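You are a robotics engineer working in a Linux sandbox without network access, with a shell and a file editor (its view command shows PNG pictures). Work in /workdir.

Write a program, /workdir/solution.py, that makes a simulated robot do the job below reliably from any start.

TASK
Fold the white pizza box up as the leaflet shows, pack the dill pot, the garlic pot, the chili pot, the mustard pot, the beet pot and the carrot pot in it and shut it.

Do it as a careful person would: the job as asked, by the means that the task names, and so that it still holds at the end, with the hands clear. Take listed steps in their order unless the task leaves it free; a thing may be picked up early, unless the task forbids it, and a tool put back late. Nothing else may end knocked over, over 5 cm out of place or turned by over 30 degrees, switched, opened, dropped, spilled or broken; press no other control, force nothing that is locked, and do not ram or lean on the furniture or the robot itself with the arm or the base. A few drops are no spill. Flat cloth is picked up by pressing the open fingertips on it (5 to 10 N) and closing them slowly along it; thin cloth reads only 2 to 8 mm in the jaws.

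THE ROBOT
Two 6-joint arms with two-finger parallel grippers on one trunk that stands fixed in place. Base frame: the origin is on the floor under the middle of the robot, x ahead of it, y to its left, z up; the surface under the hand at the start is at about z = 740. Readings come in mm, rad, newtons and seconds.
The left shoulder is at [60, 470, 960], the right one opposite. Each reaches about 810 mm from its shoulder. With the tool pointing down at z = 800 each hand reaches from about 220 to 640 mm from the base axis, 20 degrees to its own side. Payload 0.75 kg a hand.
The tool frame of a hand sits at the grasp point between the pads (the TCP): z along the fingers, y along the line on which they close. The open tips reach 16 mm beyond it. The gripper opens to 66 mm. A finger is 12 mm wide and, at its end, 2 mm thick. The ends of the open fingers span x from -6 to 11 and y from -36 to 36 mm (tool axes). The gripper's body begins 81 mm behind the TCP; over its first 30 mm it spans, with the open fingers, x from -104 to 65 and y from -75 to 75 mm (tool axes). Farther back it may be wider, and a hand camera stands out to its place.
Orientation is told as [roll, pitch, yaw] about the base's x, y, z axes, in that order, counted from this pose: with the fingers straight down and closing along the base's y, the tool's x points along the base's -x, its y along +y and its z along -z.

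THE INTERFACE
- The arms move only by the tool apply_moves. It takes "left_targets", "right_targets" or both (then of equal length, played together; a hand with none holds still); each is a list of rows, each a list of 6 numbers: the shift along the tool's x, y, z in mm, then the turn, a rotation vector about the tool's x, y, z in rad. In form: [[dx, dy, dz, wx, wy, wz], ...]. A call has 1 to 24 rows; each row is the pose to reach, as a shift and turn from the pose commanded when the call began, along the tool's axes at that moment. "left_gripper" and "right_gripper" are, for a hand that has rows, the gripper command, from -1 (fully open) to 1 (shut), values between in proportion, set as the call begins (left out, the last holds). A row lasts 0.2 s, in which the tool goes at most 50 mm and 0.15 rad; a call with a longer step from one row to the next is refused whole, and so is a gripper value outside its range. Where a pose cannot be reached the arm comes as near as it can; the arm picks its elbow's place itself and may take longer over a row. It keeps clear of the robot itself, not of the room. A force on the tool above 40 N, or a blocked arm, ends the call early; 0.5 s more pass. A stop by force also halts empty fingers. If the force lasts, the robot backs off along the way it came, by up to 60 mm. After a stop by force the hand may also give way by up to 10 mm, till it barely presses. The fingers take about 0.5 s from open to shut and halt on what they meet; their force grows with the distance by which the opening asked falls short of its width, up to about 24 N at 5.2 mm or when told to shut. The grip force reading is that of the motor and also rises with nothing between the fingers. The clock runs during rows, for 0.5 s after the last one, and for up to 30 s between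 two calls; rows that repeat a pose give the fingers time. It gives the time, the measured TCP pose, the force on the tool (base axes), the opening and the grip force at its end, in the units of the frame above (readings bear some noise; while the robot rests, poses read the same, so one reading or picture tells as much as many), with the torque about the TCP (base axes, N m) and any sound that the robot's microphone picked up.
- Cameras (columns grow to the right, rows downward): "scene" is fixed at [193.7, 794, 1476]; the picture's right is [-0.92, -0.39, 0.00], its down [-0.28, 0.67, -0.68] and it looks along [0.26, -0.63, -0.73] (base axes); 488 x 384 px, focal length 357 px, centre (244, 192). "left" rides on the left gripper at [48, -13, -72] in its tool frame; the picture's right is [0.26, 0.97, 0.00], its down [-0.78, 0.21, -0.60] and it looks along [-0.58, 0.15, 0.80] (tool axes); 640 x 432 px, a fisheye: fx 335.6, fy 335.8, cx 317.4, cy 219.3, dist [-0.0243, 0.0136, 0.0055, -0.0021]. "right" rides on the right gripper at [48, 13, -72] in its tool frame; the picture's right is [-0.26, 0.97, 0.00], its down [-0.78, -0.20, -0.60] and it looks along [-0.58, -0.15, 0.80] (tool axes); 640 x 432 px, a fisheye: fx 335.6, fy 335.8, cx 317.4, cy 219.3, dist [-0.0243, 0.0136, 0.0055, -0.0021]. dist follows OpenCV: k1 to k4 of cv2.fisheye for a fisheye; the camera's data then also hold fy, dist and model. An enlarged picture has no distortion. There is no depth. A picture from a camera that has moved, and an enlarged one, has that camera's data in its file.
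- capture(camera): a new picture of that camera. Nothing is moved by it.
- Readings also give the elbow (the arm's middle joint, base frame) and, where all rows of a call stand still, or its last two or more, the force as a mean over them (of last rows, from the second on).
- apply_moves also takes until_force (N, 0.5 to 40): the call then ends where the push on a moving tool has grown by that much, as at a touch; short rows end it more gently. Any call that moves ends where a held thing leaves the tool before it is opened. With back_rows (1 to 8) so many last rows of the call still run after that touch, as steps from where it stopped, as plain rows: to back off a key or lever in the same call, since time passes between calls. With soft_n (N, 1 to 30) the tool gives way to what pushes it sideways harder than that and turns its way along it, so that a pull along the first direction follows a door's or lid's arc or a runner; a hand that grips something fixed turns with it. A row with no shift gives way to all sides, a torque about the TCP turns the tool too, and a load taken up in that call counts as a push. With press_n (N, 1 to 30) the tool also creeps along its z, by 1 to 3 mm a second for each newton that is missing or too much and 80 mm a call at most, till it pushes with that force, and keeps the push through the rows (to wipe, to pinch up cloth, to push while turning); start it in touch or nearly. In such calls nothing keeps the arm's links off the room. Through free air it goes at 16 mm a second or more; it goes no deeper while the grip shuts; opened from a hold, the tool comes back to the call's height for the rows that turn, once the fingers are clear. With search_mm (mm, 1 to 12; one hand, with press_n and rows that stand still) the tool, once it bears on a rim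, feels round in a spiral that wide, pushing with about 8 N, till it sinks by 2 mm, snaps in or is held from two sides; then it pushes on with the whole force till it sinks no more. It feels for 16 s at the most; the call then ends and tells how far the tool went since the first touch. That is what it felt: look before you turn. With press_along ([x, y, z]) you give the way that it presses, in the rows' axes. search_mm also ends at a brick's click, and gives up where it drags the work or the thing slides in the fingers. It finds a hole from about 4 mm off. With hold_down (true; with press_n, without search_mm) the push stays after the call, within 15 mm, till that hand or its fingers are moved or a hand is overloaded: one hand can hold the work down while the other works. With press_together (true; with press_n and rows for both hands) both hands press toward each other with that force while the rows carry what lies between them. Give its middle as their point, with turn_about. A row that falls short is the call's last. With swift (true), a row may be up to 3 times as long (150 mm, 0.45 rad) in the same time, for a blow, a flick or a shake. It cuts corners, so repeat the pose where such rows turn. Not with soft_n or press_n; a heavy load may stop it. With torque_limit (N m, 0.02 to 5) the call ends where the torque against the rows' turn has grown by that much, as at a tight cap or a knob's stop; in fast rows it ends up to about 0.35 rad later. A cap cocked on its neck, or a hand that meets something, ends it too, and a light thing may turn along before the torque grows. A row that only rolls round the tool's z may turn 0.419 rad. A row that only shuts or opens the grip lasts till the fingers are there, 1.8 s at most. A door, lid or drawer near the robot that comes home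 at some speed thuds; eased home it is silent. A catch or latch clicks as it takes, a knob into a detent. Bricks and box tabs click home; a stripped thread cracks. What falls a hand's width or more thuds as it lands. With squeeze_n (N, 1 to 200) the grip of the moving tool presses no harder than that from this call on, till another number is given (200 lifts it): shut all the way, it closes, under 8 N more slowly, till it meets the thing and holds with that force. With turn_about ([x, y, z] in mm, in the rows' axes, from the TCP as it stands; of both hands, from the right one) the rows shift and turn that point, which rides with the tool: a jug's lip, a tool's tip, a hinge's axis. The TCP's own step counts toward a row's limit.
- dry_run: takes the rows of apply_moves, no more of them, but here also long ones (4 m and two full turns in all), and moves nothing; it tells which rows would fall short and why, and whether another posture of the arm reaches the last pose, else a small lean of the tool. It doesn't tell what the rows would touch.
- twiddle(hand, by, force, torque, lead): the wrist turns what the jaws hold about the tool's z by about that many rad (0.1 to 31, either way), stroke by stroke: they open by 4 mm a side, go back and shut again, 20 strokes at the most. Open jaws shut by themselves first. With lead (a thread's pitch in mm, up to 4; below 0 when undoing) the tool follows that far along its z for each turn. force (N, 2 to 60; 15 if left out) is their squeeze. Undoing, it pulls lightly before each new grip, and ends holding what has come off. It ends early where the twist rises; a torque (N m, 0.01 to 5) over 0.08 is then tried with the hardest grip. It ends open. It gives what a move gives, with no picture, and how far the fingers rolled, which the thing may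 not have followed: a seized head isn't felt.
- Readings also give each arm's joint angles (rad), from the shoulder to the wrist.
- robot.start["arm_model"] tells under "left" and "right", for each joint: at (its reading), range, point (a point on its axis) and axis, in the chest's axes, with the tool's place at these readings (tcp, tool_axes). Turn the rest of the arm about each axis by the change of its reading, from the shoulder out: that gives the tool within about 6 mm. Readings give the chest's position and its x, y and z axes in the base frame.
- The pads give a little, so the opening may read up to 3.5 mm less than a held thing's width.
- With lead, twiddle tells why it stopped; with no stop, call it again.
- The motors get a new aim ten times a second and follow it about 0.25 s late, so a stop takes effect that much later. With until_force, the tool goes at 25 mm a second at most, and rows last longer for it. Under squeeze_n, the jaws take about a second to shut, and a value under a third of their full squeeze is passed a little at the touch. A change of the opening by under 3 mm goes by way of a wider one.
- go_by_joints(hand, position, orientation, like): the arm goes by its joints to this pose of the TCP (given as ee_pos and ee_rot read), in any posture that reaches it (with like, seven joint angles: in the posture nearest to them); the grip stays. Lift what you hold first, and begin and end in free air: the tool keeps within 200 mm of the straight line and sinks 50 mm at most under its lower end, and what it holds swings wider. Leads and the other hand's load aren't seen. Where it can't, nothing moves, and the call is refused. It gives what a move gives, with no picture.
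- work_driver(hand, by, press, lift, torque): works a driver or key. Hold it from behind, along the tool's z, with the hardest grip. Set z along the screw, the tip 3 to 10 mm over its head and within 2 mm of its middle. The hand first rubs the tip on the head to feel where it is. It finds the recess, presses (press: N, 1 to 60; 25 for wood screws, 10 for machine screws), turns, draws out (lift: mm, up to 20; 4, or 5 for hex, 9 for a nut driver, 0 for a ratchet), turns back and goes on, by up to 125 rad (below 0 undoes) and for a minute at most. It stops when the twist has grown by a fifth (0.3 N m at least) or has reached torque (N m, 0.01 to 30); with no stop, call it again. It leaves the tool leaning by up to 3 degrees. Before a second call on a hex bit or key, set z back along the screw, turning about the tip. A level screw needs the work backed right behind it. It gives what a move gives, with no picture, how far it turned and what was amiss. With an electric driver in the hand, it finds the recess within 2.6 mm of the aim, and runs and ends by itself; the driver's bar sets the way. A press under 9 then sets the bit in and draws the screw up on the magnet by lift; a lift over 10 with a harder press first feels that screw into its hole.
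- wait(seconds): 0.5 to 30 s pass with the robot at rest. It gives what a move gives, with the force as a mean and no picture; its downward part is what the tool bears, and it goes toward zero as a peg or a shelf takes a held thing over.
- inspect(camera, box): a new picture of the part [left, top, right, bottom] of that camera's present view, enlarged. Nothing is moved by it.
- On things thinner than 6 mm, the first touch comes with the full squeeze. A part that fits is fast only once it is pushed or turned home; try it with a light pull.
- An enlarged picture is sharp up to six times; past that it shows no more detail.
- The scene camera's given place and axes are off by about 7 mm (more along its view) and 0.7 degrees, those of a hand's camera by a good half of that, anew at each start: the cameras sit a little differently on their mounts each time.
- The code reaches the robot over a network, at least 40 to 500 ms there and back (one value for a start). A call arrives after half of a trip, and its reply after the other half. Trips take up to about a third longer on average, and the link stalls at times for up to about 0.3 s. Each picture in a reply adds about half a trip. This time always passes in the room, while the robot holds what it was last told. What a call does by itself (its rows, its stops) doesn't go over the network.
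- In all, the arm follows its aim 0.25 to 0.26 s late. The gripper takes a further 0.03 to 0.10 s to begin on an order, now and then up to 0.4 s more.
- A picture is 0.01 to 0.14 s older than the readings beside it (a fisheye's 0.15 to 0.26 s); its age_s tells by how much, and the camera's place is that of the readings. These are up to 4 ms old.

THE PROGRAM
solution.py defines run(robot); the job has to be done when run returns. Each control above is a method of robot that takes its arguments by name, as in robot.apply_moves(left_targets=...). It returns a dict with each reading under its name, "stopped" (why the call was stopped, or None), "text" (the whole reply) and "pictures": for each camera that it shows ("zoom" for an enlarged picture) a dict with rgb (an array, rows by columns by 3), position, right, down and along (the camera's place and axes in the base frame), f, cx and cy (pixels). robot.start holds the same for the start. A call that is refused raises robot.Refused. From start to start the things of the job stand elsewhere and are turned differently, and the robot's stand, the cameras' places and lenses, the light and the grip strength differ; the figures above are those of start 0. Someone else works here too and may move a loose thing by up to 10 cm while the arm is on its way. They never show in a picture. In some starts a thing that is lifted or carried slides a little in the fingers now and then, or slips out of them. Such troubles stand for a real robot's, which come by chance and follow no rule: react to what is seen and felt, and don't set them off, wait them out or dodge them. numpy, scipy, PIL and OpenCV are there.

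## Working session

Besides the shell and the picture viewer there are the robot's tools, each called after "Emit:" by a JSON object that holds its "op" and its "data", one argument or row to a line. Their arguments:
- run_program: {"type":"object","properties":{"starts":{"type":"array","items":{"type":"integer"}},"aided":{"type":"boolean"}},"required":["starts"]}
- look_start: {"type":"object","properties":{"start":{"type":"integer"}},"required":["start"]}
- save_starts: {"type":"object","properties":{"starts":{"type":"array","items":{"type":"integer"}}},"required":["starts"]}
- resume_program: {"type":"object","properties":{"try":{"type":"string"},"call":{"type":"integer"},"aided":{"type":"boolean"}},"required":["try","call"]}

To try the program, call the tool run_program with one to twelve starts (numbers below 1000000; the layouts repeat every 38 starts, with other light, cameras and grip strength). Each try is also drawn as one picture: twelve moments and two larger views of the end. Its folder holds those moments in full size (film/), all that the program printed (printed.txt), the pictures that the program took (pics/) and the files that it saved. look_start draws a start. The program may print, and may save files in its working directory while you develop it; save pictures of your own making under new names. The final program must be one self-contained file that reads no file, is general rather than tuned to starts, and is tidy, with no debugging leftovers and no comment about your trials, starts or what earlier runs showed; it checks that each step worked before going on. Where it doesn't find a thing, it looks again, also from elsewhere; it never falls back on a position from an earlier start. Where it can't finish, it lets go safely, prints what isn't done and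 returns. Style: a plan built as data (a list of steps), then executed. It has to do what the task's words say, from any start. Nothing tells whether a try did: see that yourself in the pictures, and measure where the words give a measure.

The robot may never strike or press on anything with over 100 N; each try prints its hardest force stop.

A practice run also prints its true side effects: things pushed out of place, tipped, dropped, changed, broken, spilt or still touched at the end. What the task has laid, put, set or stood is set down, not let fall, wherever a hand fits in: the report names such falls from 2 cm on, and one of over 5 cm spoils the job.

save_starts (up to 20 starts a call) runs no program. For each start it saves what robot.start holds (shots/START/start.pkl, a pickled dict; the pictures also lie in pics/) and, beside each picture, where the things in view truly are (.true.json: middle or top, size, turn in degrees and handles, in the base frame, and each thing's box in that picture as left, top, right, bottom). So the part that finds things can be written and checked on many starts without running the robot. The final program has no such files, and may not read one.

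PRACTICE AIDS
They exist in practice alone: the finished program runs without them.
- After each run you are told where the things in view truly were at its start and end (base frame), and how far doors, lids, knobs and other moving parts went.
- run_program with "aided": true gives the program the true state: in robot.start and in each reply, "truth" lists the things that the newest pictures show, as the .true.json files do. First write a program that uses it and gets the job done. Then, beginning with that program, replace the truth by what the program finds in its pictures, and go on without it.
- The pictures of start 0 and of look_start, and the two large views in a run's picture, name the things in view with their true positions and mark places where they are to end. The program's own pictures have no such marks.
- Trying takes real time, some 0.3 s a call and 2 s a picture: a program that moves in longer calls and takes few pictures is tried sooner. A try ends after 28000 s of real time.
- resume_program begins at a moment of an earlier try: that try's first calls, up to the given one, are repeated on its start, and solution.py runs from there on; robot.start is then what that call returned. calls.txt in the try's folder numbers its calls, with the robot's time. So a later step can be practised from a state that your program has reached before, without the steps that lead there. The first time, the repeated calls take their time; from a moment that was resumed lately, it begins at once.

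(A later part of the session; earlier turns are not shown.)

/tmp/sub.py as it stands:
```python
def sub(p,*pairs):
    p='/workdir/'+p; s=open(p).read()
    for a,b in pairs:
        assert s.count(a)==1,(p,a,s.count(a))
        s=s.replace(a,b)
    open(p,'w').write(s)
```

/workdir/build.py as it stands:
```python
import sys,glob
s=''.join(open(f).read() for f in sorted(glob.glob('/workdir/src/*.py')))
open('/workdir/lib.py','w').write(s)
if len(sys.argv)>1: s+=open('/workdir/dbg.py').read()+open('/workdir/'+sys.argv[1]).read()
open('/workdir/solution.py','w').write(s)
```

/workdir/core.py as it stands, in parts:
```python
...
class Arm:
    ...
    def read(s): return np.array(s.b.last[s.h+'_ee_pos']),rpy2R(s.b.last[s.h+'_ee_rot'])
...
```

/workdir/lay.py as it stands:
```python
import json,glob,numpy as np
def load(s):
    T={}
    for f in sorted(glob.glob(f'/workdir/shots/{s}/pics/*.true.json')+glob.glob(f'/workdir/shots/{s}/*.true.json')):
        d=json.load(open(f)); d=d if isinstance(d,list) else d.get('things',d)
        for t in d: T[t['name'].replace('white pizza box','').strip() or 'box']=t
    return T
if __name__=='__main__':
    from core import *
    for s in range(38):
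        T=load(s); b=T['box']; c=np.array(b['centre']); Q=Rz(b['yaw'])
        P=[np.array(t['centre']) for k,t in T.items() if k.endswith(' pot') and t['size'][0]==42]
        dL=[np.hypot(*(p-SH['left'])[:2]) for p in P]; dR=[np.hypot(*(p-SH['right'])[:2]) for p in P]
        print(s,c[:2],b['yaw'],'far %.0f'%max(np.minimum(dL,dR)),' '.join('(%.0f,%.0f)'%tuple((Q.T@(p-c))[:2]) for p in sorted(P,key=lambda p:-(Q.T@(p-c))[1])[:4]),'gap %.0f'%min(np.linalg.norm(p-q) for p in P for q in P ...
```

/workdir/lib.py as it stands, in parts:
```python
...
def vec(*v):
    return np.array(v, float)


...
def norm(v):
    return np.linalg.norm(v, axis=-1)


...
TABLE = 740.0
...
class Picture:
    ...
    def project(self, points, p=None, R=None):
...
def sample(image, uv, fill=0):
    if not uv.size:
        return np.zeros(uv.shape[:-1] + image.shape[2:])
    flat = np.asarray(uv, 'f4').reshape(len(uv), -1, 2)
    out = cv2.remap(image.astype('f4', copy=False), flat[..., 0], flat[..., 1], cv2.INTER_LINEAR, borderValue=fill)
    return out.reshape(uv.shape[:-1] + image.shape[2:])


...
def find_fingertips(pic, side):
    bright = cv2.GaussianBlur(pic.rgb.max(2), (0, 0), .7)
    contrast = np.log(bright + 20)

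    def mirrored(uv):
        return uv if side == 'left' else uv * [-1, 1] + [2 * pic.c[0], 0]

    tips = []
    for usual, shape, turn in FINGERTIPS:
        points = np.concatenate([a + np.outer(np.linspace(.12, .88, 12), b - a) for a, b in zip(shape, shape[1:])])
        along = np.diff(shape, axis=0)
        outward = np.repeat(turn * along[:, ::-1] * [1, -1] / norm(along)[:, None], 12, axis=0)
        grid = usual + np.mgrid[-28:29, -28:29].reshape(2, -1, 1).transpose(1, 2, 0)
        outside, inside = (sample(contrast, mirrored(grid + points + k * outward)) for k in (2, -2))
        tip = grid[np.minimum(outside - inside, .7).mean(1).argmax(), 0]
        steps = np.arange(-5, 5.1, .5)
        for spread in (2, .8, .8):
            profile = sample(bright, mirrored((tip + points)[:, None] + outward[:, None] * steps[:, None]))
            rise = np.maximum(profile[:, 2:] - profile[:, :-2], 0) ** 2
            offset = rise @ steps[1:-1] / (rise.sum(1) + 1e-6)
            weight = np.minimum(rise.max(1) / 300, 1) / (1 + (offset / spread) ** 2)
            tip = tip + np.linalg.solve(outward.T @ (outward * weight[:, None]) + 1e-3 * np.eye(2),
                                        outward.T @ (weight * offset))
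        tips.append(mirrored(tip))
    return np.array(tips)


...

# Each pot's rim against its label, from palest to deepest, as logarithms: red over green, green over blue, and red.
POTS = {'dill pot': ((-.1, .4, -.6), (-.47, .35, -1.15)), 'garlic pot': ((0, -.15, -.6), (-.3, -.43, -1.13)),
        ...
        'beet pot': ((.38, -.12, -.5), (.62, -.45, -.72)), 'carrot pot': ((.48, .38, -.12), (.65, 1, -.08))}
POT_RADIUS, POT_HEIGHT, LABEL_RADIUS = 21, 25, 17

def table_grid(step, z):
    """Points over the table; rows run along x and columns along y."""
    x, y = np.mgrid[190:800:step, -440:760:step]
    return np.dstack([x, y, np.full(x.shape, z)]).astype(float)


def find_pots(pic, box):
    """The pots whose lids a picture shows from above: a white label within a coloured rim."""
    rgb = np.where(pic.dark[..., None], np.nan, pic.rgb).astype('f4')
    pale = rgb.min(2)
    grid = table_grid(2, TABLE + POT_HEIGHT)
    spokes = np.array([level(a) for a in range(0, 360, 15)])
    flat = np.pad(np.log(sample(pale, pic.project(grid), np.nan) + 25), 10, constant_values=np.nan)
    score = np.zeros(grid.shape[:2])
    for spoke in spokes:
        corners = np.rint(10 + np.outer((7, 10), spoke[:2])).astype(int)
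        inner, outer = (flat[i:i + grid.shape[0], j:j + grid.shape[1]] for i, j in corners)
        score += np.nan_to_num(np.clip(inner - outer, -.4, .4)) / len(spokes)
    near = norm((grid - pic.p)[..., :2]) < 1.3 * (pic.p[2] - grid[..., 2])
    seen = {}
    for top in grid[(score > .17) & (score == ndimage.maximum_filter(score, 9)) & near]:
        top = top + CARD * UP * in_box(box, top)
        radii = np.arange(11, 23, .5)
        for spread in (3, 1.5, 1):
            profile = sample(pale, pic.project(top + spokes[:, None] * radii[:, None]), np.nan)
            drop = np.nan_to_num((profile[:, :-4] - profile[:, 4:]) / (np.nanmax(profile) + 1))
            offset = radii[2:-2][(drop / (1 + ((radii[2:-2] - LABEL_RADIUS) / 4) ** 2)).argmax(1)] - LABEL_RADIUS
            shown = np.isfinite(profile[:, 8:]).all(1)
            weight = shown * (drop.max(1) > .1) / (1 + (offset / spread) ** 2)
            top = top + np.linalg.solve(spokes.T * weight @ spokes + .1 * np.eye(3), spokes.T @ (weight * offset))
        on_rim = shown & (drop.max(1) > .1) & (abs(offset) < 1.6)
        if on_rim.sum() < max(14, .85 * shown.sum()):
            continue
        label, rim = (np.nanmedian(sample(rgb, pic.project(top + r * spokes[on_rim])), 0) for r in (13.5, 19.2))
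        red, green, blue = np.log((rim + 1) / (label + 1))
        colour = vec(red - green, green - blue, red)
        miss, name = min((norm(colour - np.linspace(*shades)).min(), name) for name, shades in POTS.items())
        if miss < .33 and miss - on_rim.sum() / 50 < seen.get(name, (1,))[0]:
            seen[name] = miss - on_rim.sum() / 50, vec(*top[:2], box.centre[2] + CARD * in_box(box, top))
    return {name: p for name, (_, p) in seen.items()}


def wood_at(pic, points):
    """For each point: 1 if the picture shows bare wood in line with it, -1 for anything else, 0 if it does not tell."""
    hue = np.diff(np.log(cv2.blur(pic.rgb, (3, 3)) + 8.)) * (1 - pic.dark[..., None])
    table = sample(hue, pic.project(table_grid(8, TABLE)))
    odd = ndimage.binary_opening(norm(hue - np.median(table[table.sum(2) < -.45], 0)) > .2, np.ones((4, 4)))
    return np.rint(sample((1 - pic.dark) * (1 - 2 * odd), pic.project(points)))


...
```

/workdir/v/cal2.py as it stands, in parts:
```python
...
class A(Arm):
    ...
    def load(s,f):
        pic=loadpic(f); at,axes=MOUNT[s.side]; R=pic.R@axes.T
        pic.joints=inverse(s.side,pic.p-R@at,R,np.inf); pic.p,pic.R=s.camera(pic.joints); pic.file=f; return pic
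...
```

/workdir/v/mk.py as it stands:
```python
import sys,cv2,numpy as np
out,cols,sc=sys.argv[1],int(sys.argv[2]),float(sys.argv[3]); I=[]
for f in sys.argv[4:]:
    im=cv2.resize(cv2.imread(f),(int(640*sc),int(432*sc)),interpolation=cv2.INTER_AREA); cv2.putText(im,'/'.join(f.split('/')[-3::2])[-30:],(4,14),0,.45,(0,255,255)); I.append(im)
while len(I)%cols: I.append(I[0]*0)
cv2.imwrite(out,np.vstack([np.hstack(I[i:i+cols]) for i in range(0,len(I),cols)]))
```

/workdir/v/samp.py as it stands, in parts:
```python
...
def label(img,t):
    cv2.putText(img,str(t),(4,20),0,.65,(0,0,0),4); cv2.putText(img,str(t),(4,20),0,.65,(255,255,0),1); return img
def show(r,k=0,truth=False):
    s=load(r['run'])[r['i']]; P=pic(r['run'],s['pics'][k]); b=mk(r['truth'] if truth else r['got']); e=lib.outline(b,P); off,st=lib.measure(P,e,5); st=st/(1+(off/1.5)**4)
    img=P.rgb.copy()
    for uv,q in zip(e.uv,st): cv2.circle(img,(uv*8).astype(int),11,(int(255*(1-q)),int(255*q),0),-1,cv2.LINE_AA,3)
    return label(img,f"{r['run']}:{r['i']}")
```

```bash
cd /workdir; cp lib.py /tmp/lib_old.py; cat > /tmp/e4.py <<'E'
import sys; sys.path.insert(0,'/tmp')
from sub import sub
s=open('/workdir/src/3b_track.py').read()
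old=s[s.index("# Each pot's rim"):s.index('POT_RADIUS, POT_HEIGHT')]
sub('src/3b_track.py',
(old,'''# Each pot's rim against its white label (red, green, blue), at its palest and at its deepest.
POTS = {'dill pot': ((.55, .63, .49), (.34, .48, .32)), 'garlic pot': ((.56, .59, .69), (.33, .38, .56)),
        'chili pot': ((.75, .47, .45), (.75, .23, .19)), 'mustard pot': ((.88, .79, .5), (.92, .75, .23)),
        'beet pot': ((.58, .42, .49), (.49, .26, .4)), 'carrot pot': ((.86, .62, .46), (.9, .48, .2))}
LABEL_AGAINST_WOOD = vec(1.52, 2.08, 3.03)
'''),
('''def find_pots(pic, box):
''','''def wood_colour(pic):
    table = sample(pic.rgb * (1 - pic.dark[..., None]), pic.project(table_grid(8, TABLE)))
    return np.median(table[table[..., 2] < .62 * table[..., 0]], 0)


def tint(rgb):
    """Red over green, green over blue, and red, as logarithms of what a camera can show."""
    return np.log(np.minimum(rgb, 252) + 1) @ [[1, 0, .7], [-1, 1, 0], [0, -1, 0]]


def name_pot(label, rim, wood):
    """How far a rim's colour is from the nearest pot's, and that pot. The wood tells how bright a glaring label is."""
    white = np.where(label > 245, np.fmax(label, wood * LABEL_AGAINST_WOOD), label)
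    return min((norm(tint(rim) - tint(white * np.linspace(*shades))).min(), name) for name, shades in POTS.items())


def find_pots(pic, box):
'''),
('''    seen = {}
    for top in''','''    seen, wood = {}, wood_colour(pic)
    for top in'''),
('''        red, green, blue = np.log((rim + 1) / (label + 1))
        colour = vec(red - green, green - blue, red)
        miss, name = min((norm(colour - np.linspace(*shades)).min(), name) for name, shades in POTS.items())
        if miss < .33 and''','''        miss, name = name_pot(label, rim, wood)
        if miss < .25 and'''),
('''    table = sample(hue, pic.project(table_grid(8, TABLE)))
    odd = ndimage.binary_opening(norm(hue - np.median(table[table.sum(2) < -.45], 0)) > .2, np.ones((4, 4)))
''','''    odd = ndimage.binary_opening(norm(hue - np.diff(np.log(wood_colour(pic) + 8))) > .2, np.ones((4, 4)))
'''))
sub('src/3_see.py',('np.mgrid[-28:29, -28:29]','np.mgrid[-38:39, -38:39]'))
E
python /tmp/e4.py; python build.py; cat > /tmp/an3.py <<'E'
import pickle,numpy as np,sys; sys.path.insert(0,'/workdir')
from lib import *
np.set_printoptions(precision=2,suppress=True,linewidth=200)
C=sum((pickle.load(open(f'/tmp/p{i}.pkl','rb')) for i in (1,2,3,4)),[])
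C=[c for c in C if c['on']>=max(14,.85*c['shown']) and c['score']>.17]; M=[]; seen=set()
for c in C:
    miss,n=name_pot(c['label'],c['rim'],c['wood'])
    if c['name']: M.append(miss)
    if ((c['name'] and (miss>.18 or n!=c['name'])) or (not c['name'] and miss<.33)) and (c['S'],c['h'],n) not in seen: seen.add((c['S'],c['h'],n)); print(c['S'],c['h'],c['name'],'->',n,'%.2f'%miss,c['label'].astype(int),c['rim'].astype(int),c['on'],c['shown'],'d%.0f'%c['dist'],c['top'].round())
print(np.percentile(M,[50,90,99,99.9]))
E
python /tmp/an3.py
```

```text
21 right None -> dill pot 0.29 [249 240 219] [157 118  72] 21 24 d469 [ 343. -408.  765.]
27 right chili pot -> chili pot 0.18 [246 229 220] [149  69  54] 24 24 d475 [ 574. -137.  765.]
29 right chili pot -> chili pot 0.23 [255 233 215] [182  81  54] 24 24 d471 [ 589. -139.  765.]
32 right garlic pot -> garlic pot 0.22 [237 234 227] [114  98 105] 24 24 d474 [ 578. -203.  765.]
1004 left beet pot -> beet pot 0.18 [244 224 201] [116  67  65] 14 15 d518 [ 492. -203.  765.]
1008 left mustard pot -> mustard pot 0.18 [254 223 183] [186 125  55] 24 24 d460 [ 428. -131.  765.]
1008 left chili pot -> chili pot 0.20 [255 224 200] [167  75  51] 24 24 d425 [465. -61. 765.]
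1008 right beet pot -> beet pot 0.23 [245 224 206] [119  63  62] 24 24 d483 [529.  -5. 765.]
1012 right garlic pot -> garlic pot 0.19 [255 254 243] [117 104 125] 24 24 d388 [ 546. -197.  765.]
1026 left garlic pot -> garlic pot 0.21 [223 210 200] [107  88  95] 18 19 d476 [ 364. -135.  765.]
1032 right beet pot -> beet pot 0.19 [255 249 225] [136  73  76] 24 24 d371 [ 542. -201.  765.]
1036 left dill pot -> dill pot 0.23 [255 255 245] [143 137  82] 23 24 d463 [ 441. -227.  765.]
1042 left beet pot -> beet pot 0.19 [252 232 222] [141  88  82] 22 22 d535 [ 497. -210.  765.]
1047 right None -> carrot pot 0.26 [239 216 200] [146 100  64] 24 24 d539 [ 342. -397.  765.]
1052 right dill pot -> dill pot 0.20 [236 249 233] [108 120  72] 24 24 d437 [ 498. -234.  765.]
1058 right garlic pot -> beet pot 0.23 [242 236 226] [113  95 101] 24 24 d496 [ 582. -200.  765.]
1058 right garlic pot -> garlic pot 0.24 [242 236 227] [112  95  99] 24 24 d496 [ 583. -200.  765.]
1074 left dill pot -> dill pot 0.20 [244 238 214] [121 116  73] 20 20 d463 [ 438. -228.  765.]
1075 left carrot pot -> carrot pot 0.19 [255 254 243] [244 133  70] 24 24 d361 [ 349. -183.  765.]
1079 left mustard pot -> mustard pot 0.18 [255 255 245] [252 226 152] 22 24 d542 [ 454. -214.  765.]
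90 1564_right garlic pot -> garlic pot 0.22 [246 218 190] [ 97 103 131] 24 24 d154 [ 294. -139.  765.]
90 1603_right chili pot -> chili pot 0.21 [254 245 219] [214  78  66] 24 24 d156 [ 363. -158.  765.]
90 1639_right dill pot -> dill pot 0.26 [255 245 216] [118 138  92] 24 24 d157 [ 436. -201.  765.]
90 1656_left dill pot -> dill pot 0.25 [247 209 178] [ 93 115  72] 24 24 d147 [320. -42. 765.]
90 1740_left beet pot -> beet pot 0.27 [254 223 190] [137  73  90] 24 24 d149 [323. -40. 765.]
91 1404_left beet pot -> beet pot 0.19 [253 231 204] [125  74  96] 24 24 d153 [371. -17. 765.]
93 1537_right dill pot -> dill pot 0.19 [250 220 201] [ 98 126  85] 24 24 d166 [ 396. -204.  765.]
93 1616_right garlic pot -> garlic pot 0.19 [226 198 181] [ 70  84 121] 24 24 d152 [ 657. -151.  765.]
95 1557_left garlic pot -> garlic pot 0.18 [229 202 175] [ 71  86 116] 24 24 d161 [364. -39. 765.]
95 1574_left chili pot -> chili pot 0.18 [240 235 221] [191  77  54] 23 23 d364 [437. -39. 765.]
98 1448_right dill pot -> dill pot 0.19 [254 233 210] [102 135  90] 24 24 d156 [ 366. -177.  765.]
[0.06 0.12 0.21 0.26]
```

```bash
cd /workdir; ls; wc -l src/*.py; grep -n "LABEL_AGAINST_WOOD\|def name_pot\|def tint\|def wood_colour\|miss < " src/*.py
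```

```text
__pycache__
build.py
calfit.pkl
core.py
dbg.py
e1.py
e2.py
e3.py
e4.py
e5.py
e6.py
e7.py
exp.py
fold.py
geo.py
kin.py
lay.py
lib.py
lib0.py
mock.py
mont.py
ops.py
pics
rect.py
runs
shots
solution.py
src
src_058
src_059
src_060
src_061
src_063
start0
summ.py
t.py
tab.py
top.py
v
vis.py
   166 src/1_base.py
   130 src/2_box.py
    82 src/3_see.py
   343 src/3b_track.py
   326 src/4_arms.py
   740 src/5_fold.py
   210 src/6_pots.py
   128 src/7_plan.py
  2125 total
src/3b_track.py:244:LABEL_AGAINST_WOOD = vec(1.52, 2.08, 3.03)
src/3b_track.py:254:def wood_colour(pic):
src/3b_track.py:259:def tint(rgb):
src/3b_track.py:264:def name_pot(label, rim, wood):
src/3b_track.py:266:    white = np.where(label > 245, np.fmax(label, wood * LABEL_AGAINST_WOOD), label)
src/3b_track.py:299:        if miss < .25 and miss - on_rim.sum() / 50 < seen.get(name, (1,))[0]:
```

```bash
cd /workdir; cat src/6_pots.py; cat /tmp/an3.py
```

```text
# -------------------------------------------------------------------------------------------------------------- pots

PLACES_IN_BOX = [(x, y) for y in (37, -33) for x in (52, 0, -52)]


def in_box(box, p):
    return box.angle['front wall'] > 80 and abs(box.local(p)[:2]).max() < 75


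def see_pots(bot, pic):
    """Note the pots that a picture shows. A packed pot is known by its place, which is surer than its colour."""
    packed, seen = {name: p for name, p in bot.pots.items() if in_box(bot.box, p)}, {}
    for name, p in find_pots(pic, bot.box).items():
        if name not in packed or in_box(bot.box, p):
            seen[next((other for other, q in packed.items() if norm(p - q) < POT_RADIUS), name)] = p
    bot.pots.update(seen)
    return seen


def survey_pots(bot):
    """Look over the table in front of the box until all six pots are found."""
    bot.left.park()
    bot.pots = {name: p for name, p in bot.pots.items() if in_box(bot.box, p)}
    views = []
    for k, (x, y, heading) in enumerate(((400, -50, 40), (350, -300, 110), (450, -150, -20), (350, -150, 100),
                                         (300, 0, 40), (560, -230, 0), (300, -200, 0))):
        if k > 2 and len(bot.pots) == len(POTS):
            break
        views.append(bot.view(bot.right, vec(x, y, TABLE), heading, 360))
        see_pots(bot, views[-1])
    if len(bot.pots) < len(POTS):
        bot.right.park()
        for at, heading in product(((0, 0), (150, -100), (0, 250)), (0, -90)):
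            if len(bot.pots) < len(POTS):
                bot.left.rise(250)
                see_pots(bot, bot.view(bot.left, bot.box.at(*at), heading, 380))
        bot.left.park()
    if len(bot.pots) < len(POTS):
        raise Trouble('not found: the ' + ', the '.join(name for name in POTS if name not in bot.pots))
    known = np.r_[list(bot.pots.values()), bot.box.balls(PANELS)[:, :3]]
    spots, bot.things = bare_spots(views, known), find_things(views, known)
    bot.bare_spots = spots[spots[:, 0] > min(370, *(p[0] for p in bot.pots.values()))]  # well clear of the table's edge


def obstacles(bot, name):
    """What the fingers must keep clear of when they hold this pot, as circles (x, y, radius)."""
    box = bot.box
    out = [(*p[:2], POT_RADIUS) for other, p in bot.pots.items() if other != name]
    if box.angle['front wall'] > 80:
        for u, m in product(np.linspace(-88, 88, 17), (1, -1)):
            out += [(*box.at(m * 87, u)[:2], 9), (*box.at(u, m * 88)[:2], 9)]
    return np.array(out)


def best_grasp(bot, name, side, at, tilt, spin, headings=None):
    """The best pose for holding this pot at `at`, or None. After a failed try the hand may come nearer to things."""
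    if headings is None:
        ahead = bearing(at - SHOULDER[side])
        headings = ahead + (np.arange(-180, 180, 15) if tilt == 0 else np.arange(-60, 61, 15))
    circles, options = obstacles(bot, name), [(-.2 - bot.retries, None)]
    for heading in headings:
        R = tool(heading, tilt, spin)
        p = at + 10 * UP - R @ TIP
        free = min(room(side, p, R), room(side, p + 62 * UP, R) + .3)
        if free > .3:
            fingers = at - 15 * np.tan(np.radians(tilt)) * level(heading) + np.outer((30, -30), R[:, 1])
            clear = (norm(fingers[:, None, :2] - circles[:, :2]) - circles[:, 2]).min() - 8
            if clear > 1:
                crowded = max(0, 24 - gap(bot.things, balls(side, p, R, 60)))
                merit = min(free, 1) + min(clear, 16) / 8 - abs(inverse(side, p, R)[5]) / 6 - crowded / 6
                options.append((merit, (p, R)))
    return max(options, key=lambda option: option[0])[1]


def plan_carry(bot, name, goals, arms, tilts=(0, 10, 20, 28, 36, 44), headings=None):
    """An arm, its tilt and spin, and the first of the goals to which it can take the pot; or None."""
    for tilt, arm in product(tilts, arms):
        for spin in (0, 180)[:1 + (tilt > 0)]:
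            if best_grasp(bot, name, arm.side, bot.pots[name], tilt, spin):
                for goal in goals:
                    put = best_grasp(bot, name, arm.side, goal, tilt, spin, headings)
                    if put:
                        return arm, tilt, spin, goal, put
    return None


def carry(bot, name, arm, tilt, spin, goal, put):
    """Pick a pot up and set it down at the goal."""
    (bot.left if arm is bot.right else bot.right).park()
    for _ in range(4):
        expected = bot.pots[name]
        take = best_grasp(bot, name, arm.side, expected, tilt, spin)
        if take is None:
            raise Trouble(f'the {name} has moved out of reach')
        p, R = take
        arm.rise(80)
        arm.swing(p + 80 * UP, R, width=60, squeeze_n=200)
        if name not in see_pots(bot, arm.picture()):
            del bot.pots[name]
            raise Trouble(f'the {name} is no longer there')
        if norm(bot.pots[name] - expected) < 14:
            break
    else:
        raise Trouble(f'the {name} does not stay put')
    p = p + bot.pots[name] - expected
    arm.to((p + 32 * UP, R), step=20, within=2.5, tries=2)
    arm.to((p, R), step=12, within=4, tries=2)
    arm.jaws(0, 5)
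    if not 35 < arm.opening() < 46:
        raise Trouble(f'the {name} is not in the fingers')
    higher = (arm.pose()[0] - p) * UP
    p, put = p + higher, (put[0] + higher, put[1])
    lift = (62 if in_box(bot.box, goal) or in_box(bot.box, expected) else 44) * UP
    try:
        arm.to((p + lift, R), step=15, within=5, tries=2)
        if arm.opening() > 35:
            arm.swing(put[0] + lift, put[1])
        if arm.opening() < 35:
            raise Trouble(f'the {name} slipped out')
        arm.to((put[0] + 8 * UP, put[1]), step=12, tries=0)
        if arm.pose()[0][2] > put[0][2] + 18:
            raise Trouble(f'something is in the way of the {name}')
    except Trouble:
        del bot.pots[name]
        if arm.opening() > 35:
            arm.rise(70)
            arm.swing(p + lift, R)
            arm.go((p, R), step=8)
        raise
    arm.correct(put[0] + 8 * UP, put[1], within=2, tries=2)
    arm.go((put[0] - UP, put[1]), step=3)
    arm.jaws(54)
    arm.rise(85)
    bot.pots[name] = goal


def free_spots(bot, name, card, distance):
    """Bare spots on the table, away from the other pots and at this distance from the card; less after a failed try."""
    spots, closer = bot.bare_spots + (bot.box.centre[2] - TABLE) * UP, min(3 * bot.retries, 9)
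    others = np.array([p for other, p in bot.pots.items() if other != name])
    return spots[(distance_to(card, spots) > distance - closer) & (distance_to(others, spots) > 62 - closer)]


def clear_way(bot):
    """Move the pots that stand where the blank is going to be folded."""
    box = bot.box
    goal, yaw = work_pose(bot)
    bot.clear_from = max(bot.clear_from, goal[1])
    poses = [Box(box.centre + u * (goal - box.centre), box.yaw + u * (yaw - box.yaw)) for u in np.linspace(0, 1, 8)]
    poses += [Box(goal + (drift, -14, 0), yaw) for drift in (-14, 0)]
    swept = np.concatenate([pose.balls(PANELS) for pose in poses])

    def nearer_than(distance):
        return [name for name, p in bot.pots.items() if distance_to(swept, p[None])[0] < POT_RADIUS + distance]

    survey_pots(bot)
    for _ in range(2 * len(POTS)):
        for name in sorted(nearer_than(21), key=lambda n: bot.pots[n][1]):
            spots = free_spots(bot, name, swept, POT_RADIUS + 32)
            plan = plan_carry(bot, name, sorted(spots, key=lambda p: norm(p - SHOULDER['left'])), (bot.right, bot.left))
            if plan:
                carry(bot, name, *plan)
                break
        else:
            break
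    bot.right.park()
    return not nearer_than(8 - 4 * bot.retries)


def pack_one(bot):
    """Put one more pot into the box, or else bring one to where the left hand reaches it."""
    box = bot.box
    todo = [name for name, p in bot.pots.items() if not in_box(box, p)]
    todo.sort(key=lambda name: norm(bot.pots[name] - SHOULDER['left']))
    packed = [p for p in bot.pots.values() if in_box(box, p)]
    places = [box.at(x, y, 3) for x, y in PLACES_IN_BOX + list(product(range(-58, 59, 6), range(-36, 41, 6)))]
    places = [p for p in places if all(norm(p - other) > 2 * POT_RADIUS + 4 for other in packed)]
    for name in todo:
        plan = plan_carry(bot, name, places[:12], (bot.left,), (0, 10), box.yaw + vec(0, 180))
        if plan:
            carry(bot, name, *plan)
            see_pots(bot, bot.look(height=260))
            return
    for name in todo:
        spots = free_spots(bot, name, box.bent(COVER, (0, 0)).balls(PANELS), 63)
        spots = spots[norm((spots - SHOULDER['left'])[:, :2]) < 578]
        plan = plan_carry(bot, name, sorted(spots, key=lambda p: norm(p - SHOULDER['right'])), (bot.right, bot.left))
        if plan:
            carry(bot, name, *plan)
            return
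    raise Trouble('no pot can be brought to the box')


def pack_pots(bot):
    settle_box(bot, 300, 165)
    survey_pots(bot)
    for _ in range(3 * len(POTS)):
        if all(in_box(bot.box, p) for p in bot.pots.values()):
            break
        pack_one(bot)
    bot.right.park()
    seen = set()
    for heading in (0, 90, -90):
        if len(seen) < len(POTS):
            shown = see_pots(bot, bot.look(heading=heading, height=260))
            seen |= {name for name, p in shown.items() if in_box(bot.box, p)}
    bot.pots = {name: bot.pots[name] for name in seen}
    return len(seen) == len(POTS)

import pickle,numpy as np,sys; sys.path.insert(0,'/workdir')
from lib import *
np.set_printoptions(precision=2,suppress=True,linewidth=200)
C=sum((pickle.load(open(f'/tmp/p{i}.pkl','rb')) for i in (1,2,3,4)),[])
C=[c for c in C if c['on']>=max(14,.85*c['shown']) and c['score']>.17]; M=[]; seen=set()
for c in C:
    miss,n=name_pot(c['label'],c['rim'],c['wood'])
    if c['name']: M.append(miss)
    if ((c['name'] and (miss>.18 or n!=c['name'])) or (not c['name'] and miss<.33)) and (c['S'],c['h'],n) not in seen: seen.add((c['S'],c['h'],n)); print(c['S'],c['h'],c['name'],'->',n,'%.2f'%miss,c['label'].astype(int),c['rim'].astype(int),c['on'],c['shown'],'d%.0f'%c['dist'],c['top'].round())
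print(np.percentile(M,[50,90,99,99.9]))
```

```bash
cd /workdir; sed -n 225,343p src/3b_track.py; python /tmp/an3.py
```

```text
def fit_flat(pic, box):
    """Match the flat blank with the camera's pose left free: points of the blank, their pixels and normals; or None."""
    fits = fit_camera(pic, search_pose(box, [pic], 60, 10.8, 6)), fit_camera(search_tilt(box, pic), box)
    spare, *match = max(fits, key=lambda fit: fit[0])
    return match if spare >= 0 else None


def find_blank(pic):
    """The flat blank, wherever it lies within the arms' reach; or None."""
    box = search_pose(Box(vec(430, 190, TABLE), 0), [pic], 200, 60, 10)
    return search_pose(box, [pic], 18, 7.2, 6) if fit_flat(pic, box) else None


# ---------------------------------------------------------------------------------------- seeing the pots and the table

# Each pot's rim against its white label (red, green, blue), at its palest and at its deepest.
POTS = {'dill pot': ((.55, .63, .49), (.34, .48, .32)), 'garlic pot': ((.56, .59, .69), (.33, .38, .56)),
        'chili pot': ((.75, .47, .45), (.75, .23, .19)), 'mustard pot': ((.88, .79, .5), (.92, .75, .23)),
        'beet pot': ((.58, .42, .49), (.49, .26, .4)), 'carrot pot': ((.86, .62, .46), (.9, .48, .2))}
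LABEL_AGAINST_WOOD = vec(1.52, 2.08, 3.03)
POT_RADIUS, POT_HEIGHT, LABEL_RADIUS = 21, 25, 17


def table_grid(step, z):
    """Points over the table; rows run along x and columns along y."""
    x, y = np.mgrid[190:800:step, -440:760:step]
    return np.dstack([x, y, np.full(x.shape, z)]).astype(float)


def wood_colour(pic):
    table = sample(pic.rgb * (1 - pic.dark[..., None]), pic.project(table_grid(8, TABLE)))
    return np.median(table[table[..., 2] < .62 * table[..., 0]], 0)


def tint(rgb):
    """Red over green, green over blue, and red, as logarithms of what a camera can show."""
    return np.log(np.minimum(rgb, 252) + 1) @ [[1, 0, .7], [-1, 1, 0], [0, -1, 0]]


def name_pot(label, rim, wood):
    """How far a rim's colour is from the nearest pot's, and that pot. The wood tells how bright a glaring label is."""
    white = np.where(label > 245, np.fmax(label, wood * LABEL_AGAINST_WOOD), label)
    return min((norm(tint(rim) - tint(white * np.linspace(*shades))).min(), name) for name, shades in POTS.items())


def find_pots(pic, box):
    """The pots whose lids a picture shows from above: a white label within a coloured rim."""
    rgb = np.where(pic.dark[..., None], np.nan, pic.rgb).astype('f4')
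    pale = rgb.min(2)
    grid = table_grid(2, TABLE + POT_HEIGHT)
    spokes = np.array([level(a) for a in range(0, 360, 15)])
    flat = np.pad(np.log(sample(pale, pic.project(grid), np.nan) + 25), 10, constant_values=np.nan)
    score = np.zeros(grid.shape[:2])
    for spoke in spokes:
        corners = np.rint(10 + np.outer((7, 10), spoke[:2])).astype(int)
        inner, outer = (flat[i:i + grid.shape[0], j:j + grid.shape[1]] for i, j in corners)
        score += np.nan_to_num(np.clip(inner - outer, -.4, .4)) / len(spokes)
    near = norm((grid - pic.p)[..., :2]) < 1.3 * (pic.p[2] - grid[..., 2])
    seen, wood = {}, wood_colour(pic)
    for top in grid[(score > .17) & (score == ndimage.maximum_filter(score, 9)) & near]:
        top = top + CARD * UP * in_box(box, top)
        radii = np.arange(11, 23, .5)
        for spread in (3, 1.5, 1):
            profile = sample(pale, pic.project(top + spokes[:, None] * radii[:, None]), np.nan)
            drop = np.nan_to_num((profile[:, :-4] - profile[:, 4:]) / (np.nanmax(profile) + 1))
            offset = radii[2:-2][(drop / (1 + ((radii[2:-2] - LABEL_RADIUS) / 4) ** 2)).argmax(1)] - LABEL_RADIUS
            shown = np.isfinite(profile[:, 8:]).all(1)
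            weight = shown * (drop.max(1) > .1) / (1 + (offset / spread) ** 2)
            top = top + np.linalg.solve(spokes.T * weight @ spokes + .1 * np.eye(3), spokes.T @ (weight * offset))
        on_rim = shown & (drop.max(1) > .1) & (abs(offset) < 1.6)
        if on_rim.sum() < max(14, .85 * shown.sum()):
            continue
        label, rim = (np.nanmedian(sample(rgb, pic.project(top + r * spokes[on_rim])), 0) for r in (13.5, 19.2))
        miss, name = name_pot(label, rim, wood)
        if miss < .25 and miss - on_rim.sum() / 50 < seen.get(name, (1,))[0]:
            seen[name] = miss - on_rim.sum() / 50, vec(*top[:2], box.centre[2] + CARD * in_box(box, top))
    return {name: p for name, (_, p) in seen.items()}


def wood_at(pic, points):
    """For each point: 1 if the picture shows bare wood in line with it, -1 for anything else, 0 if it does not tell."""
    hue = np.diff(np.log(cv2.blur(pic.rgb, (3, 3)) + 8.)) * (1 - pic.dark[..., None])
    odd = ndimage.binary_opening(norm(hue - np.diff(np.log(wood_colour(pic) + 8))) > .2, np.ones((4, 4)))
    return np.rint(sample((1 - pic.dark) * (1 - 2 * odd), pic.project(points)))


def see_table(pic):
    """A grid over the table, and what the picture shows of it from above."""
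    grid = table_grid(4, TABLE)
    return grid, wood_at(pic, grid) * (norm((grid - pic.p)[..., :2]) < 1.3 * (pic.p[2] - TABLE))


def free_run(pic, box):
    """The y up to which the table is bare beyond the end of the flat blank."""
    grid, seen = see_table(pic)
    things = grid[(seen < 0) & (abs(grid[..., 0] - 435) < 105) & (grid[..., 1] > 420)]
    return things[distance_to(box.balls(), things) > 22, 1].min(initial=700) - 8


def bare_spots(pics, known):
    """Spots in front of the robot that pictures show to be well clear of everything but the `known` points."""
    grids, seen = zip(*map(see_table, pics))
    grid, bare, shown = grids[0], np.max(seen, 0) > 0, np.any(seen, 0)
    things = grid[shown & ~bare]
    things = things[distance_to(known, things) > 45]
    spots = np.array(list(product(range(315, 631, 15), range(-295, 120, 15), [TABLE])))
    return spots[(distance_to(things, spots) > 58) & (distance_to(grid[~shown], spots) > 10)]


def find_things(pics, known):
    """What else stands on the table, as spheres: columns, leaning like a leaflet, that hide the wood."""
    grid = np.array([table_grid(14, TABLE + z) + [.3 * z, 0, 0] for z in range(0, 300, 20)])
    seen = np.array([wood_at(pic, grid) for pic in pics])
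    solid = (seen.max(0) < 1) & (seen.min(0) < 0)
    solid[0] &= (distance_to(known, grid[0].reshape(-1, 3)).reshape(solid[0].shape) > 40) & (grid[0, ..., 0] > 290)
    solid[0] = ndimage.binary_opening(solid[0], np.ones((2, 2)))
    solid = np.logical_and.accumulate(solid)
    points = grid[solid & ~ndimage.binary_erosion(solid, border_value=1)]
    return np.c_[points, np.full(len(points), 8)]
21 right None -> dill pot 0.29 [249 240 219] [157 118  72] 21 24 d469 [ 343. -408.  765.]
27 right chili pot -> chili pot 0.18 [246 229 220] [149  69  54] 24 24 d475 [ 574. -137.  765.]
29 right chili pot -> chili pot 0.23 [255 233 215] [182  81  54] 24 24 d471 [ 589. -139.  765.]
32 right garlic pot -> garlic pot 0.22 [237 234 227] [114  98 105] 24 24 d474 [ 578. -203.  765.]
1004 left beet pot -> beet pot 0.18 [244 224 201] [116  67  65] 14 15 d518 [ 492. -203.  765.]
1008 left mustard pot -> mustard pot 0.18 [254 223 183] [186 125  55] 24 24 d460 [ 428. -131.  765.]
1008 left chili pot -> chili pot 0.20 [255 224 200] [167  75  51] 24 24 d425 [465. -61. 765.]
1008 right beet pot -> beet pot 0.23 [245 224 206] [119  63  62] 24 24 d483 [529.  -5. 765.]
1012 right garlic pot -> garlic pot 0.19 [255 254 243] [117 104 125] 24 24 d388 [ 546. -197.  765.]
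1026 left garlic pot -> garlic pot 0.21 [223 210 200] [107  88  95] 18 19 d476 [ 364. -135.  765.]
1032 right beet pot -> beet pot 0.19 [255 249 225] [136  73  76] 24 24 d371 [ 542. -201.  765.]
1036 left dill pot -> dill pot 0.23 [255 255 245] [143 137  82] 23 24 d463 [ 441. -227.  765.]
1042 left beet pot -> beet pot 0.19 [252 232 222] [141  88  82] 22 22 d535 [ 497. -210.  765.]
1047 right None -> carrot pot 0.26 [239 216 200] [146 100  64] 24 24 d539 [ 342. -397.  765.]
1052 right dill pot -> dill pot 0.20 [236 249 233] [108 120  72] 24 24 d437 [ 498. -234.  765.]
1058 right garlic pot -> beet pot 0.23 [242 236 226] [113  95 101] 24 24 d496 [ 582. -200.  765.]
1058 right garlic pot -> garlic pot 0.24 [242 236 227] [112  95  99] 24 24 d496 [ 583. -200.  765.]
1074 left dill pot -> dill pot 0.20 [244 238 214] [121 116  73] 20 20 d463 [ 438. -228.  765.]
1075 left carrot pot -> carrot pot 0.19 [255 254 243] [244 133  70] 24 24 d361 [ 349. -183.  765.]
1079 left mustard pot -> mustard pot 0.18 [255 255 245] [252 226 152] 22 24 d542 [ 454. -214.  765.]
90 1564_right garlic pot -> garlic pot 0.22 [246 218 190] [ 97 103 131] 24 24 d154 [ 294. -139.  765.]
90 1603_right chili pot -> chili pot 0.21 [254 245 219] [214  78  66] 24 24 d156 [ 363. -158.  765.]
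90 1639_right dill pot -> dill pot 0.26 [255 245 216] [118 138  92] 24 24 d157 [ 436. -201.  765.]
90 1656_left dill pot -> dill pot 0.25 [247 209 178] [ 93 115  72] 24 24 d147 [320. -42. 765.]
90 1740_left beet pot -> beet pot 0.27 [254 223 190] [137  73  90] 24 24 d149 [323. -40. 765.]
91 1404_left beet pot -> beet pot 0.19 [253 231 204] [125  74  96] 24 24 d153 [371. -17. 765.]
93 1537_right dill pot -> dill pot 0.19 [250 220 201] [ 98 126  85] 24 24 d166 [ 396. -204.  765.]
93 1616_right garlic pot -> garlic pot 0.19 [226 198 181] [ 70  84 121] 24 24 d152 [ 657. -151.  765.]
95 1557_left garlic pot -> garlic pot 0.18 [229 202 175] [ 71  86 116] 24 24 d161 [364. -39. 765.]
95 1574_left chili pot -> chili pot 0.18 [240 235 221] [191  77  54] 23 23 d364 [437. -39. 765.]
98 1448_right dill pot -> dill pot 0.19 [254 233 210] [102 135  90] 24 24 d156 [ 366. -177.  765.]
[0.06 0.12 0.21 0.26]
```

```bash
cd /workdir; cat > /tmp/e.py <<'EOF'
import sys; sys.path.insert(0,'/tmp')
from sub import sub
sub('src/3b_track.py',("""    white = np.where(label > 245, np.fmax(label, wood * LABEL_AGAINST_WOOD), label)
""","""    white = wood * LABEL_AGAINST_WOOD
    if label.min() < 235:
        white *= (label / white)[label.argmin()]
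    white = np.where(label > 245, np.fmax(label, white), label)
"""))
EOF
python /tmp/e.py; python build.py; python /tmp/an3.py
```

```text
21 right None -> carrot pot 0.25 [249 240 219] [157 118  72] 21 24 d469 [ 343. -408.  765.]
27 right chili pot -> chili pot 0.18 [246 229 220] [149  69  54] 24 24 d475 [ 574. -137.  765.]
29 right chili pot -> chili pot 0.24 [255 233 215] [182  81  54] 24 24 d471 [ 589. -139.  765.]
32 right garlic pot -> garlic pot 0.22 [237 234 227] [114  98 105] 24 24 d474 [ 578. -203.  765.]
1004 left beet pot -> beet pot 0.18 [244 224 201] [116  67  65] 14 15 d518 [ 492. -203.  765.]
1008 left mustard pot -> mustard pot 0.18 [254 223 183] [186 125  55] 24 24 d460 [ 428. -131.  765.]
1008 left chili pot -> chili pot 0.20 [255 224 200] [167  75  51] 24 24 d425 [465. -61. 765.]
1008 right beet pot -> beet pot 0.22 [245 224 206] [119  63  62] 24 24 d483 [529.  -5. 765.]
1012 right garlic pot -> garlic pot 0.19 [255 254 243] [117 104 125] 24 24 d388 [ 546. -197.  765.]
1026 left garlic pot -> garlic pot 0.21 [223 210 200] [107  88  95] 18 19 d476 [ 364. -135.  765.]
1036 left dill pot -> dill pot 0.23 [255 255 245] [143 137  82] 23 24 d463 [ 441. -227.  765.]
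1042 left beet pot -> beet pot 0.19 [252 232 222] [141  88  82] 22 22 d535 [ 497. -210.  765.]
1047 right None -> carrot pot 0.26 [239 216 200] [146 100  64] 24 24 d539 [ 342. -397.  765.]
1052 right dill pot -> dill pot 0.20 [236 249 233] [108 120  72] 24 24 d437 [ 498. -234.  765.]
1058 right garlic pot -> beet pot 0.23 [242 236 226] [113  95 101] 24 24 d496 [ 582. -200.  765.]
1058 right garlic pot -> garlic pot 0.24 [242 236 227] [112  95  99] 24 24 d496 [ 583. -200.  765.]
1074 left dill pot -> dill pot 0.20 [244 238 214] [121 116  73] 20 20 d463 [ 438. -228.  765.]
1075 left carrot pot -> carrot pot 0.19 [255 254 243] [244 133  70] 24 24 d361 [ 349. -183.  765.]
1079 left mustard pot -> mustard pot 0.18 [255 255 245] [252 226 152] 22 24 d542 [ 454. -214.  765.]
93 1616_right garlic pot -> garlic pot 0.19 [226 198 181] [ 70  84 121] 24 24 d152 [ 657. -151.  765.]
95 1557_left garlic pot -> garlic pot 0.18 [229 202 175] [ 71  86 116] 24 24 d161 [364. -39. 765.]
95 1574_left chili pot -> chili pot 0.18 [240 235 221] [191  77  54] 23 23 d364 [437. -39. 765.]
[0.06 0.12 0.19 0.24]
```

```bash
cd /workdir; sed -i 's/if miss < .25 and miss/if miss < .24 and miss/' src/3b_track.py; python build.py; awk 'length>120' src/*.py; timeout 500 python v/early.py 1068 1069 1079 1056 2>&1 | tail -30
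```

```text
1068 e9/-2 l tips [[-4, 4], [-2, 5]] dark 0.33 pots 2 r tips [[7, -5], [-2, -2]] dark 0.30 pots 4 gap 189 
1069 e9/-1 l tips [[11, 3], [5, 1]] dark 0.31 pots 3 r tips [[14, -10], [-12, 1]] dark 0.34 pots 4 gap 90 << MISSED{'mustard pot'} TIPS MISSED{'dill pot', 'carrot pot'}
1079 e10/-1 l tips [[1, 10], [-4, 9]] dark 0.33 pots 3 r tips [[2, 11], [5, 10]] dark 0.31 pots 5 gap 90 
1056 e17/2 l tips [[6, -19], [8, -15]] dark 0.31 pots 3 r tips [[1, 2], [5, 0]] dark 0.30 pots 0 gap 650 
```

```bash
cd /workdir; timeout 550 python mock.py 97 1 2>&1 | tail -20
```

```text
The box is folded, packed and shut.
97 calls 1170 pics 96 sim 2382 gap 32 ['lower_lid', 'shut_lid'] r10 r20 r20 l0> r0 l0> l28 l0> r20 l0> r10 l0> r10 l0> 16s
The box is folded, packed and shut.
1 calls 1148 pics 92 sim 2359 gap 19 ['roll_front', 'attempt'] r0 l0> r0 l0> r0 l0> r0 l0> r0 l0> r0 l0> 14s
```

```bash
cd /workdir; ls shots/1069 shots/1069/pics; python v/mk.py /tmp/m.png 2 1 shots/1069/pics/*left.png shots/1069/pics/*right.png; cat v/early.py
```

```text
shots/1069:
pics
start.pkl

shots/1069/pics:
000_left.json
000_left.png
000_left.true.json
000_right.json
000_right.png
000_right.true.json
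000_scene.json
000_scene.png
000_scene.true.json
import sys,pickle,glob,os,warnings; sys.path.insert(0,'/workdir'); warnings.simplefilter('ignore')
from lib import *
from lay import load
for S in map(int,sys.argv[1:]):
    st=pickle.load(open(f'/workdir/shots/{S}/start.pkl','rb')); T=load(S); out=[]; flag=''
    b=find_blank(Picture(st['pictures']['scene'])); t=Box(vec(*T['box']['centre'][:2],740),T['box']['yaw'])
    out.append('none' if not b else 'e%.0f/%.0f'%(norm(b.centre-t.centre),b.yaw-t.yaw))
    if not b or norm(b.centre-t.centre)>45 or abs(b.yaw-t.yaw)>6: flag+=' BLANK'
    B=[]
    for h in ('left','right'):
        p,R=np.array(st[h+'_ee_pos']),Rotation.from_euler('xyz',st[h+'_ee_rot']).as_matrix()@POINTING_DOWN
        q=np.delete(st[h+'_joint angles'],2); B.append(balls(h,p,R,66))
        if room(h,p,R)<.2: flag+=f' ROOM{h[0]}{room(h,p,R):.2f}'
        if norm(forward(h,q)[0]-p)>2 or abs(inverse(h,p,R,99)-q).max()>.03: flag+=f' KIN{h[0]} {abs(inverse(h,p,R,99)-q).max():.2f}'
        pic=Picture(st['pictures'][h]); tips=find_fingertips(pic,h)
        exp=pic.project(TIP+np.outer([-1,1] if h=='left' else [1,-1],[0,32.9,0]),*MOUNT[h]); d=tips-exp
        out.append('%s tips %s dark %.2f'%(h[0],d.round().astype(int).tolist(),pic.dark.mean()))
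        if abs(d).max()>25 or abs(d[0]-d[1]).max()>16: flag+=' TIPS'
        if pic.dark.mean()>.52 or pic.dark.mean()<.25: flag+=' DARK'
        P=find_pots(pic,t); bad=[n for n in P if n in T and norm(P[n][:2]-T[n]['centre'][:2])>45]
        vis=[n for n in POTS if n in T and all(sample(pic.dark,pic.project(vec(*T[n]['centre'][:2],765)+45*np.array([level(a) for a in range(0,360,45)])),1)<.1) and norm(pic.p[:2]-T[n]['centre'][:2])<1.1*(pic.p[2]-765)]
        out.append(f'pots {len(P)}')
        if bad: flag+=f' WRONG{bad}'
        if set(vis)-set(P): flag+=f' MISSED{set(vis)-set(P)}'
    print(S,*out,'gap %.0f'%gap(*B),flag and '<<'+flag,flush=True)
```

View /tmp/m.png

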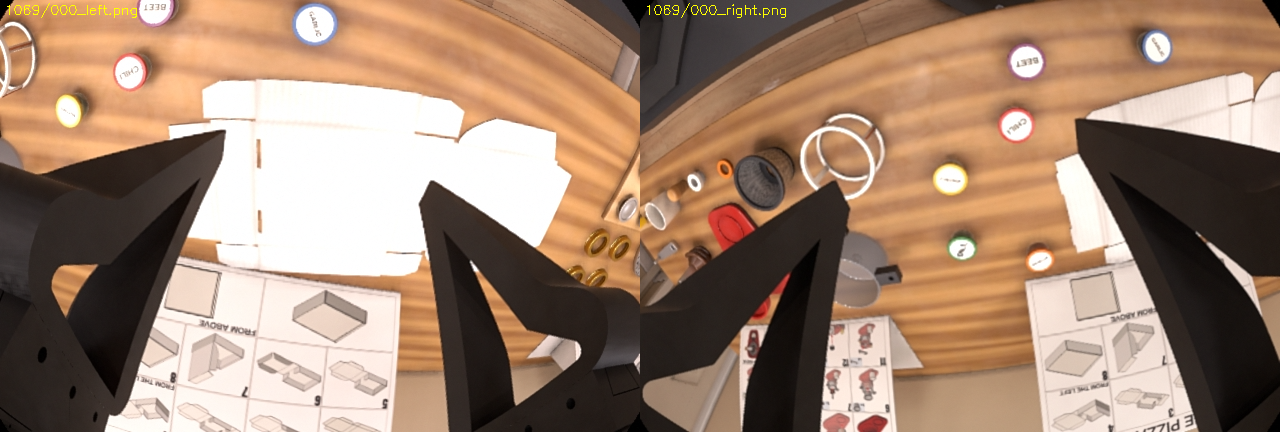

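```bash
cd /workdir; rm -rf src_066; cp -r src src_066; python build.py exp.py; cat exp.py; cat v/sum.sh
```

```text
def vary(S):
    pass
#!/bin/bash
# usage: sum.sh 058
for d in /workdir/runs/$1_*; do echo "$(basename $d) looks $(grep -c 'TRACK.* ok' $d/log.txt)+$(grep -c 'TRACK.* no' $d/log.txt) $(grep '^END' $d/log.txt)"; grep -E '^>> (Tr|Not|The (left|right))|Error' $d/log.txt | cut -c1-130 | uniq -c; done
```

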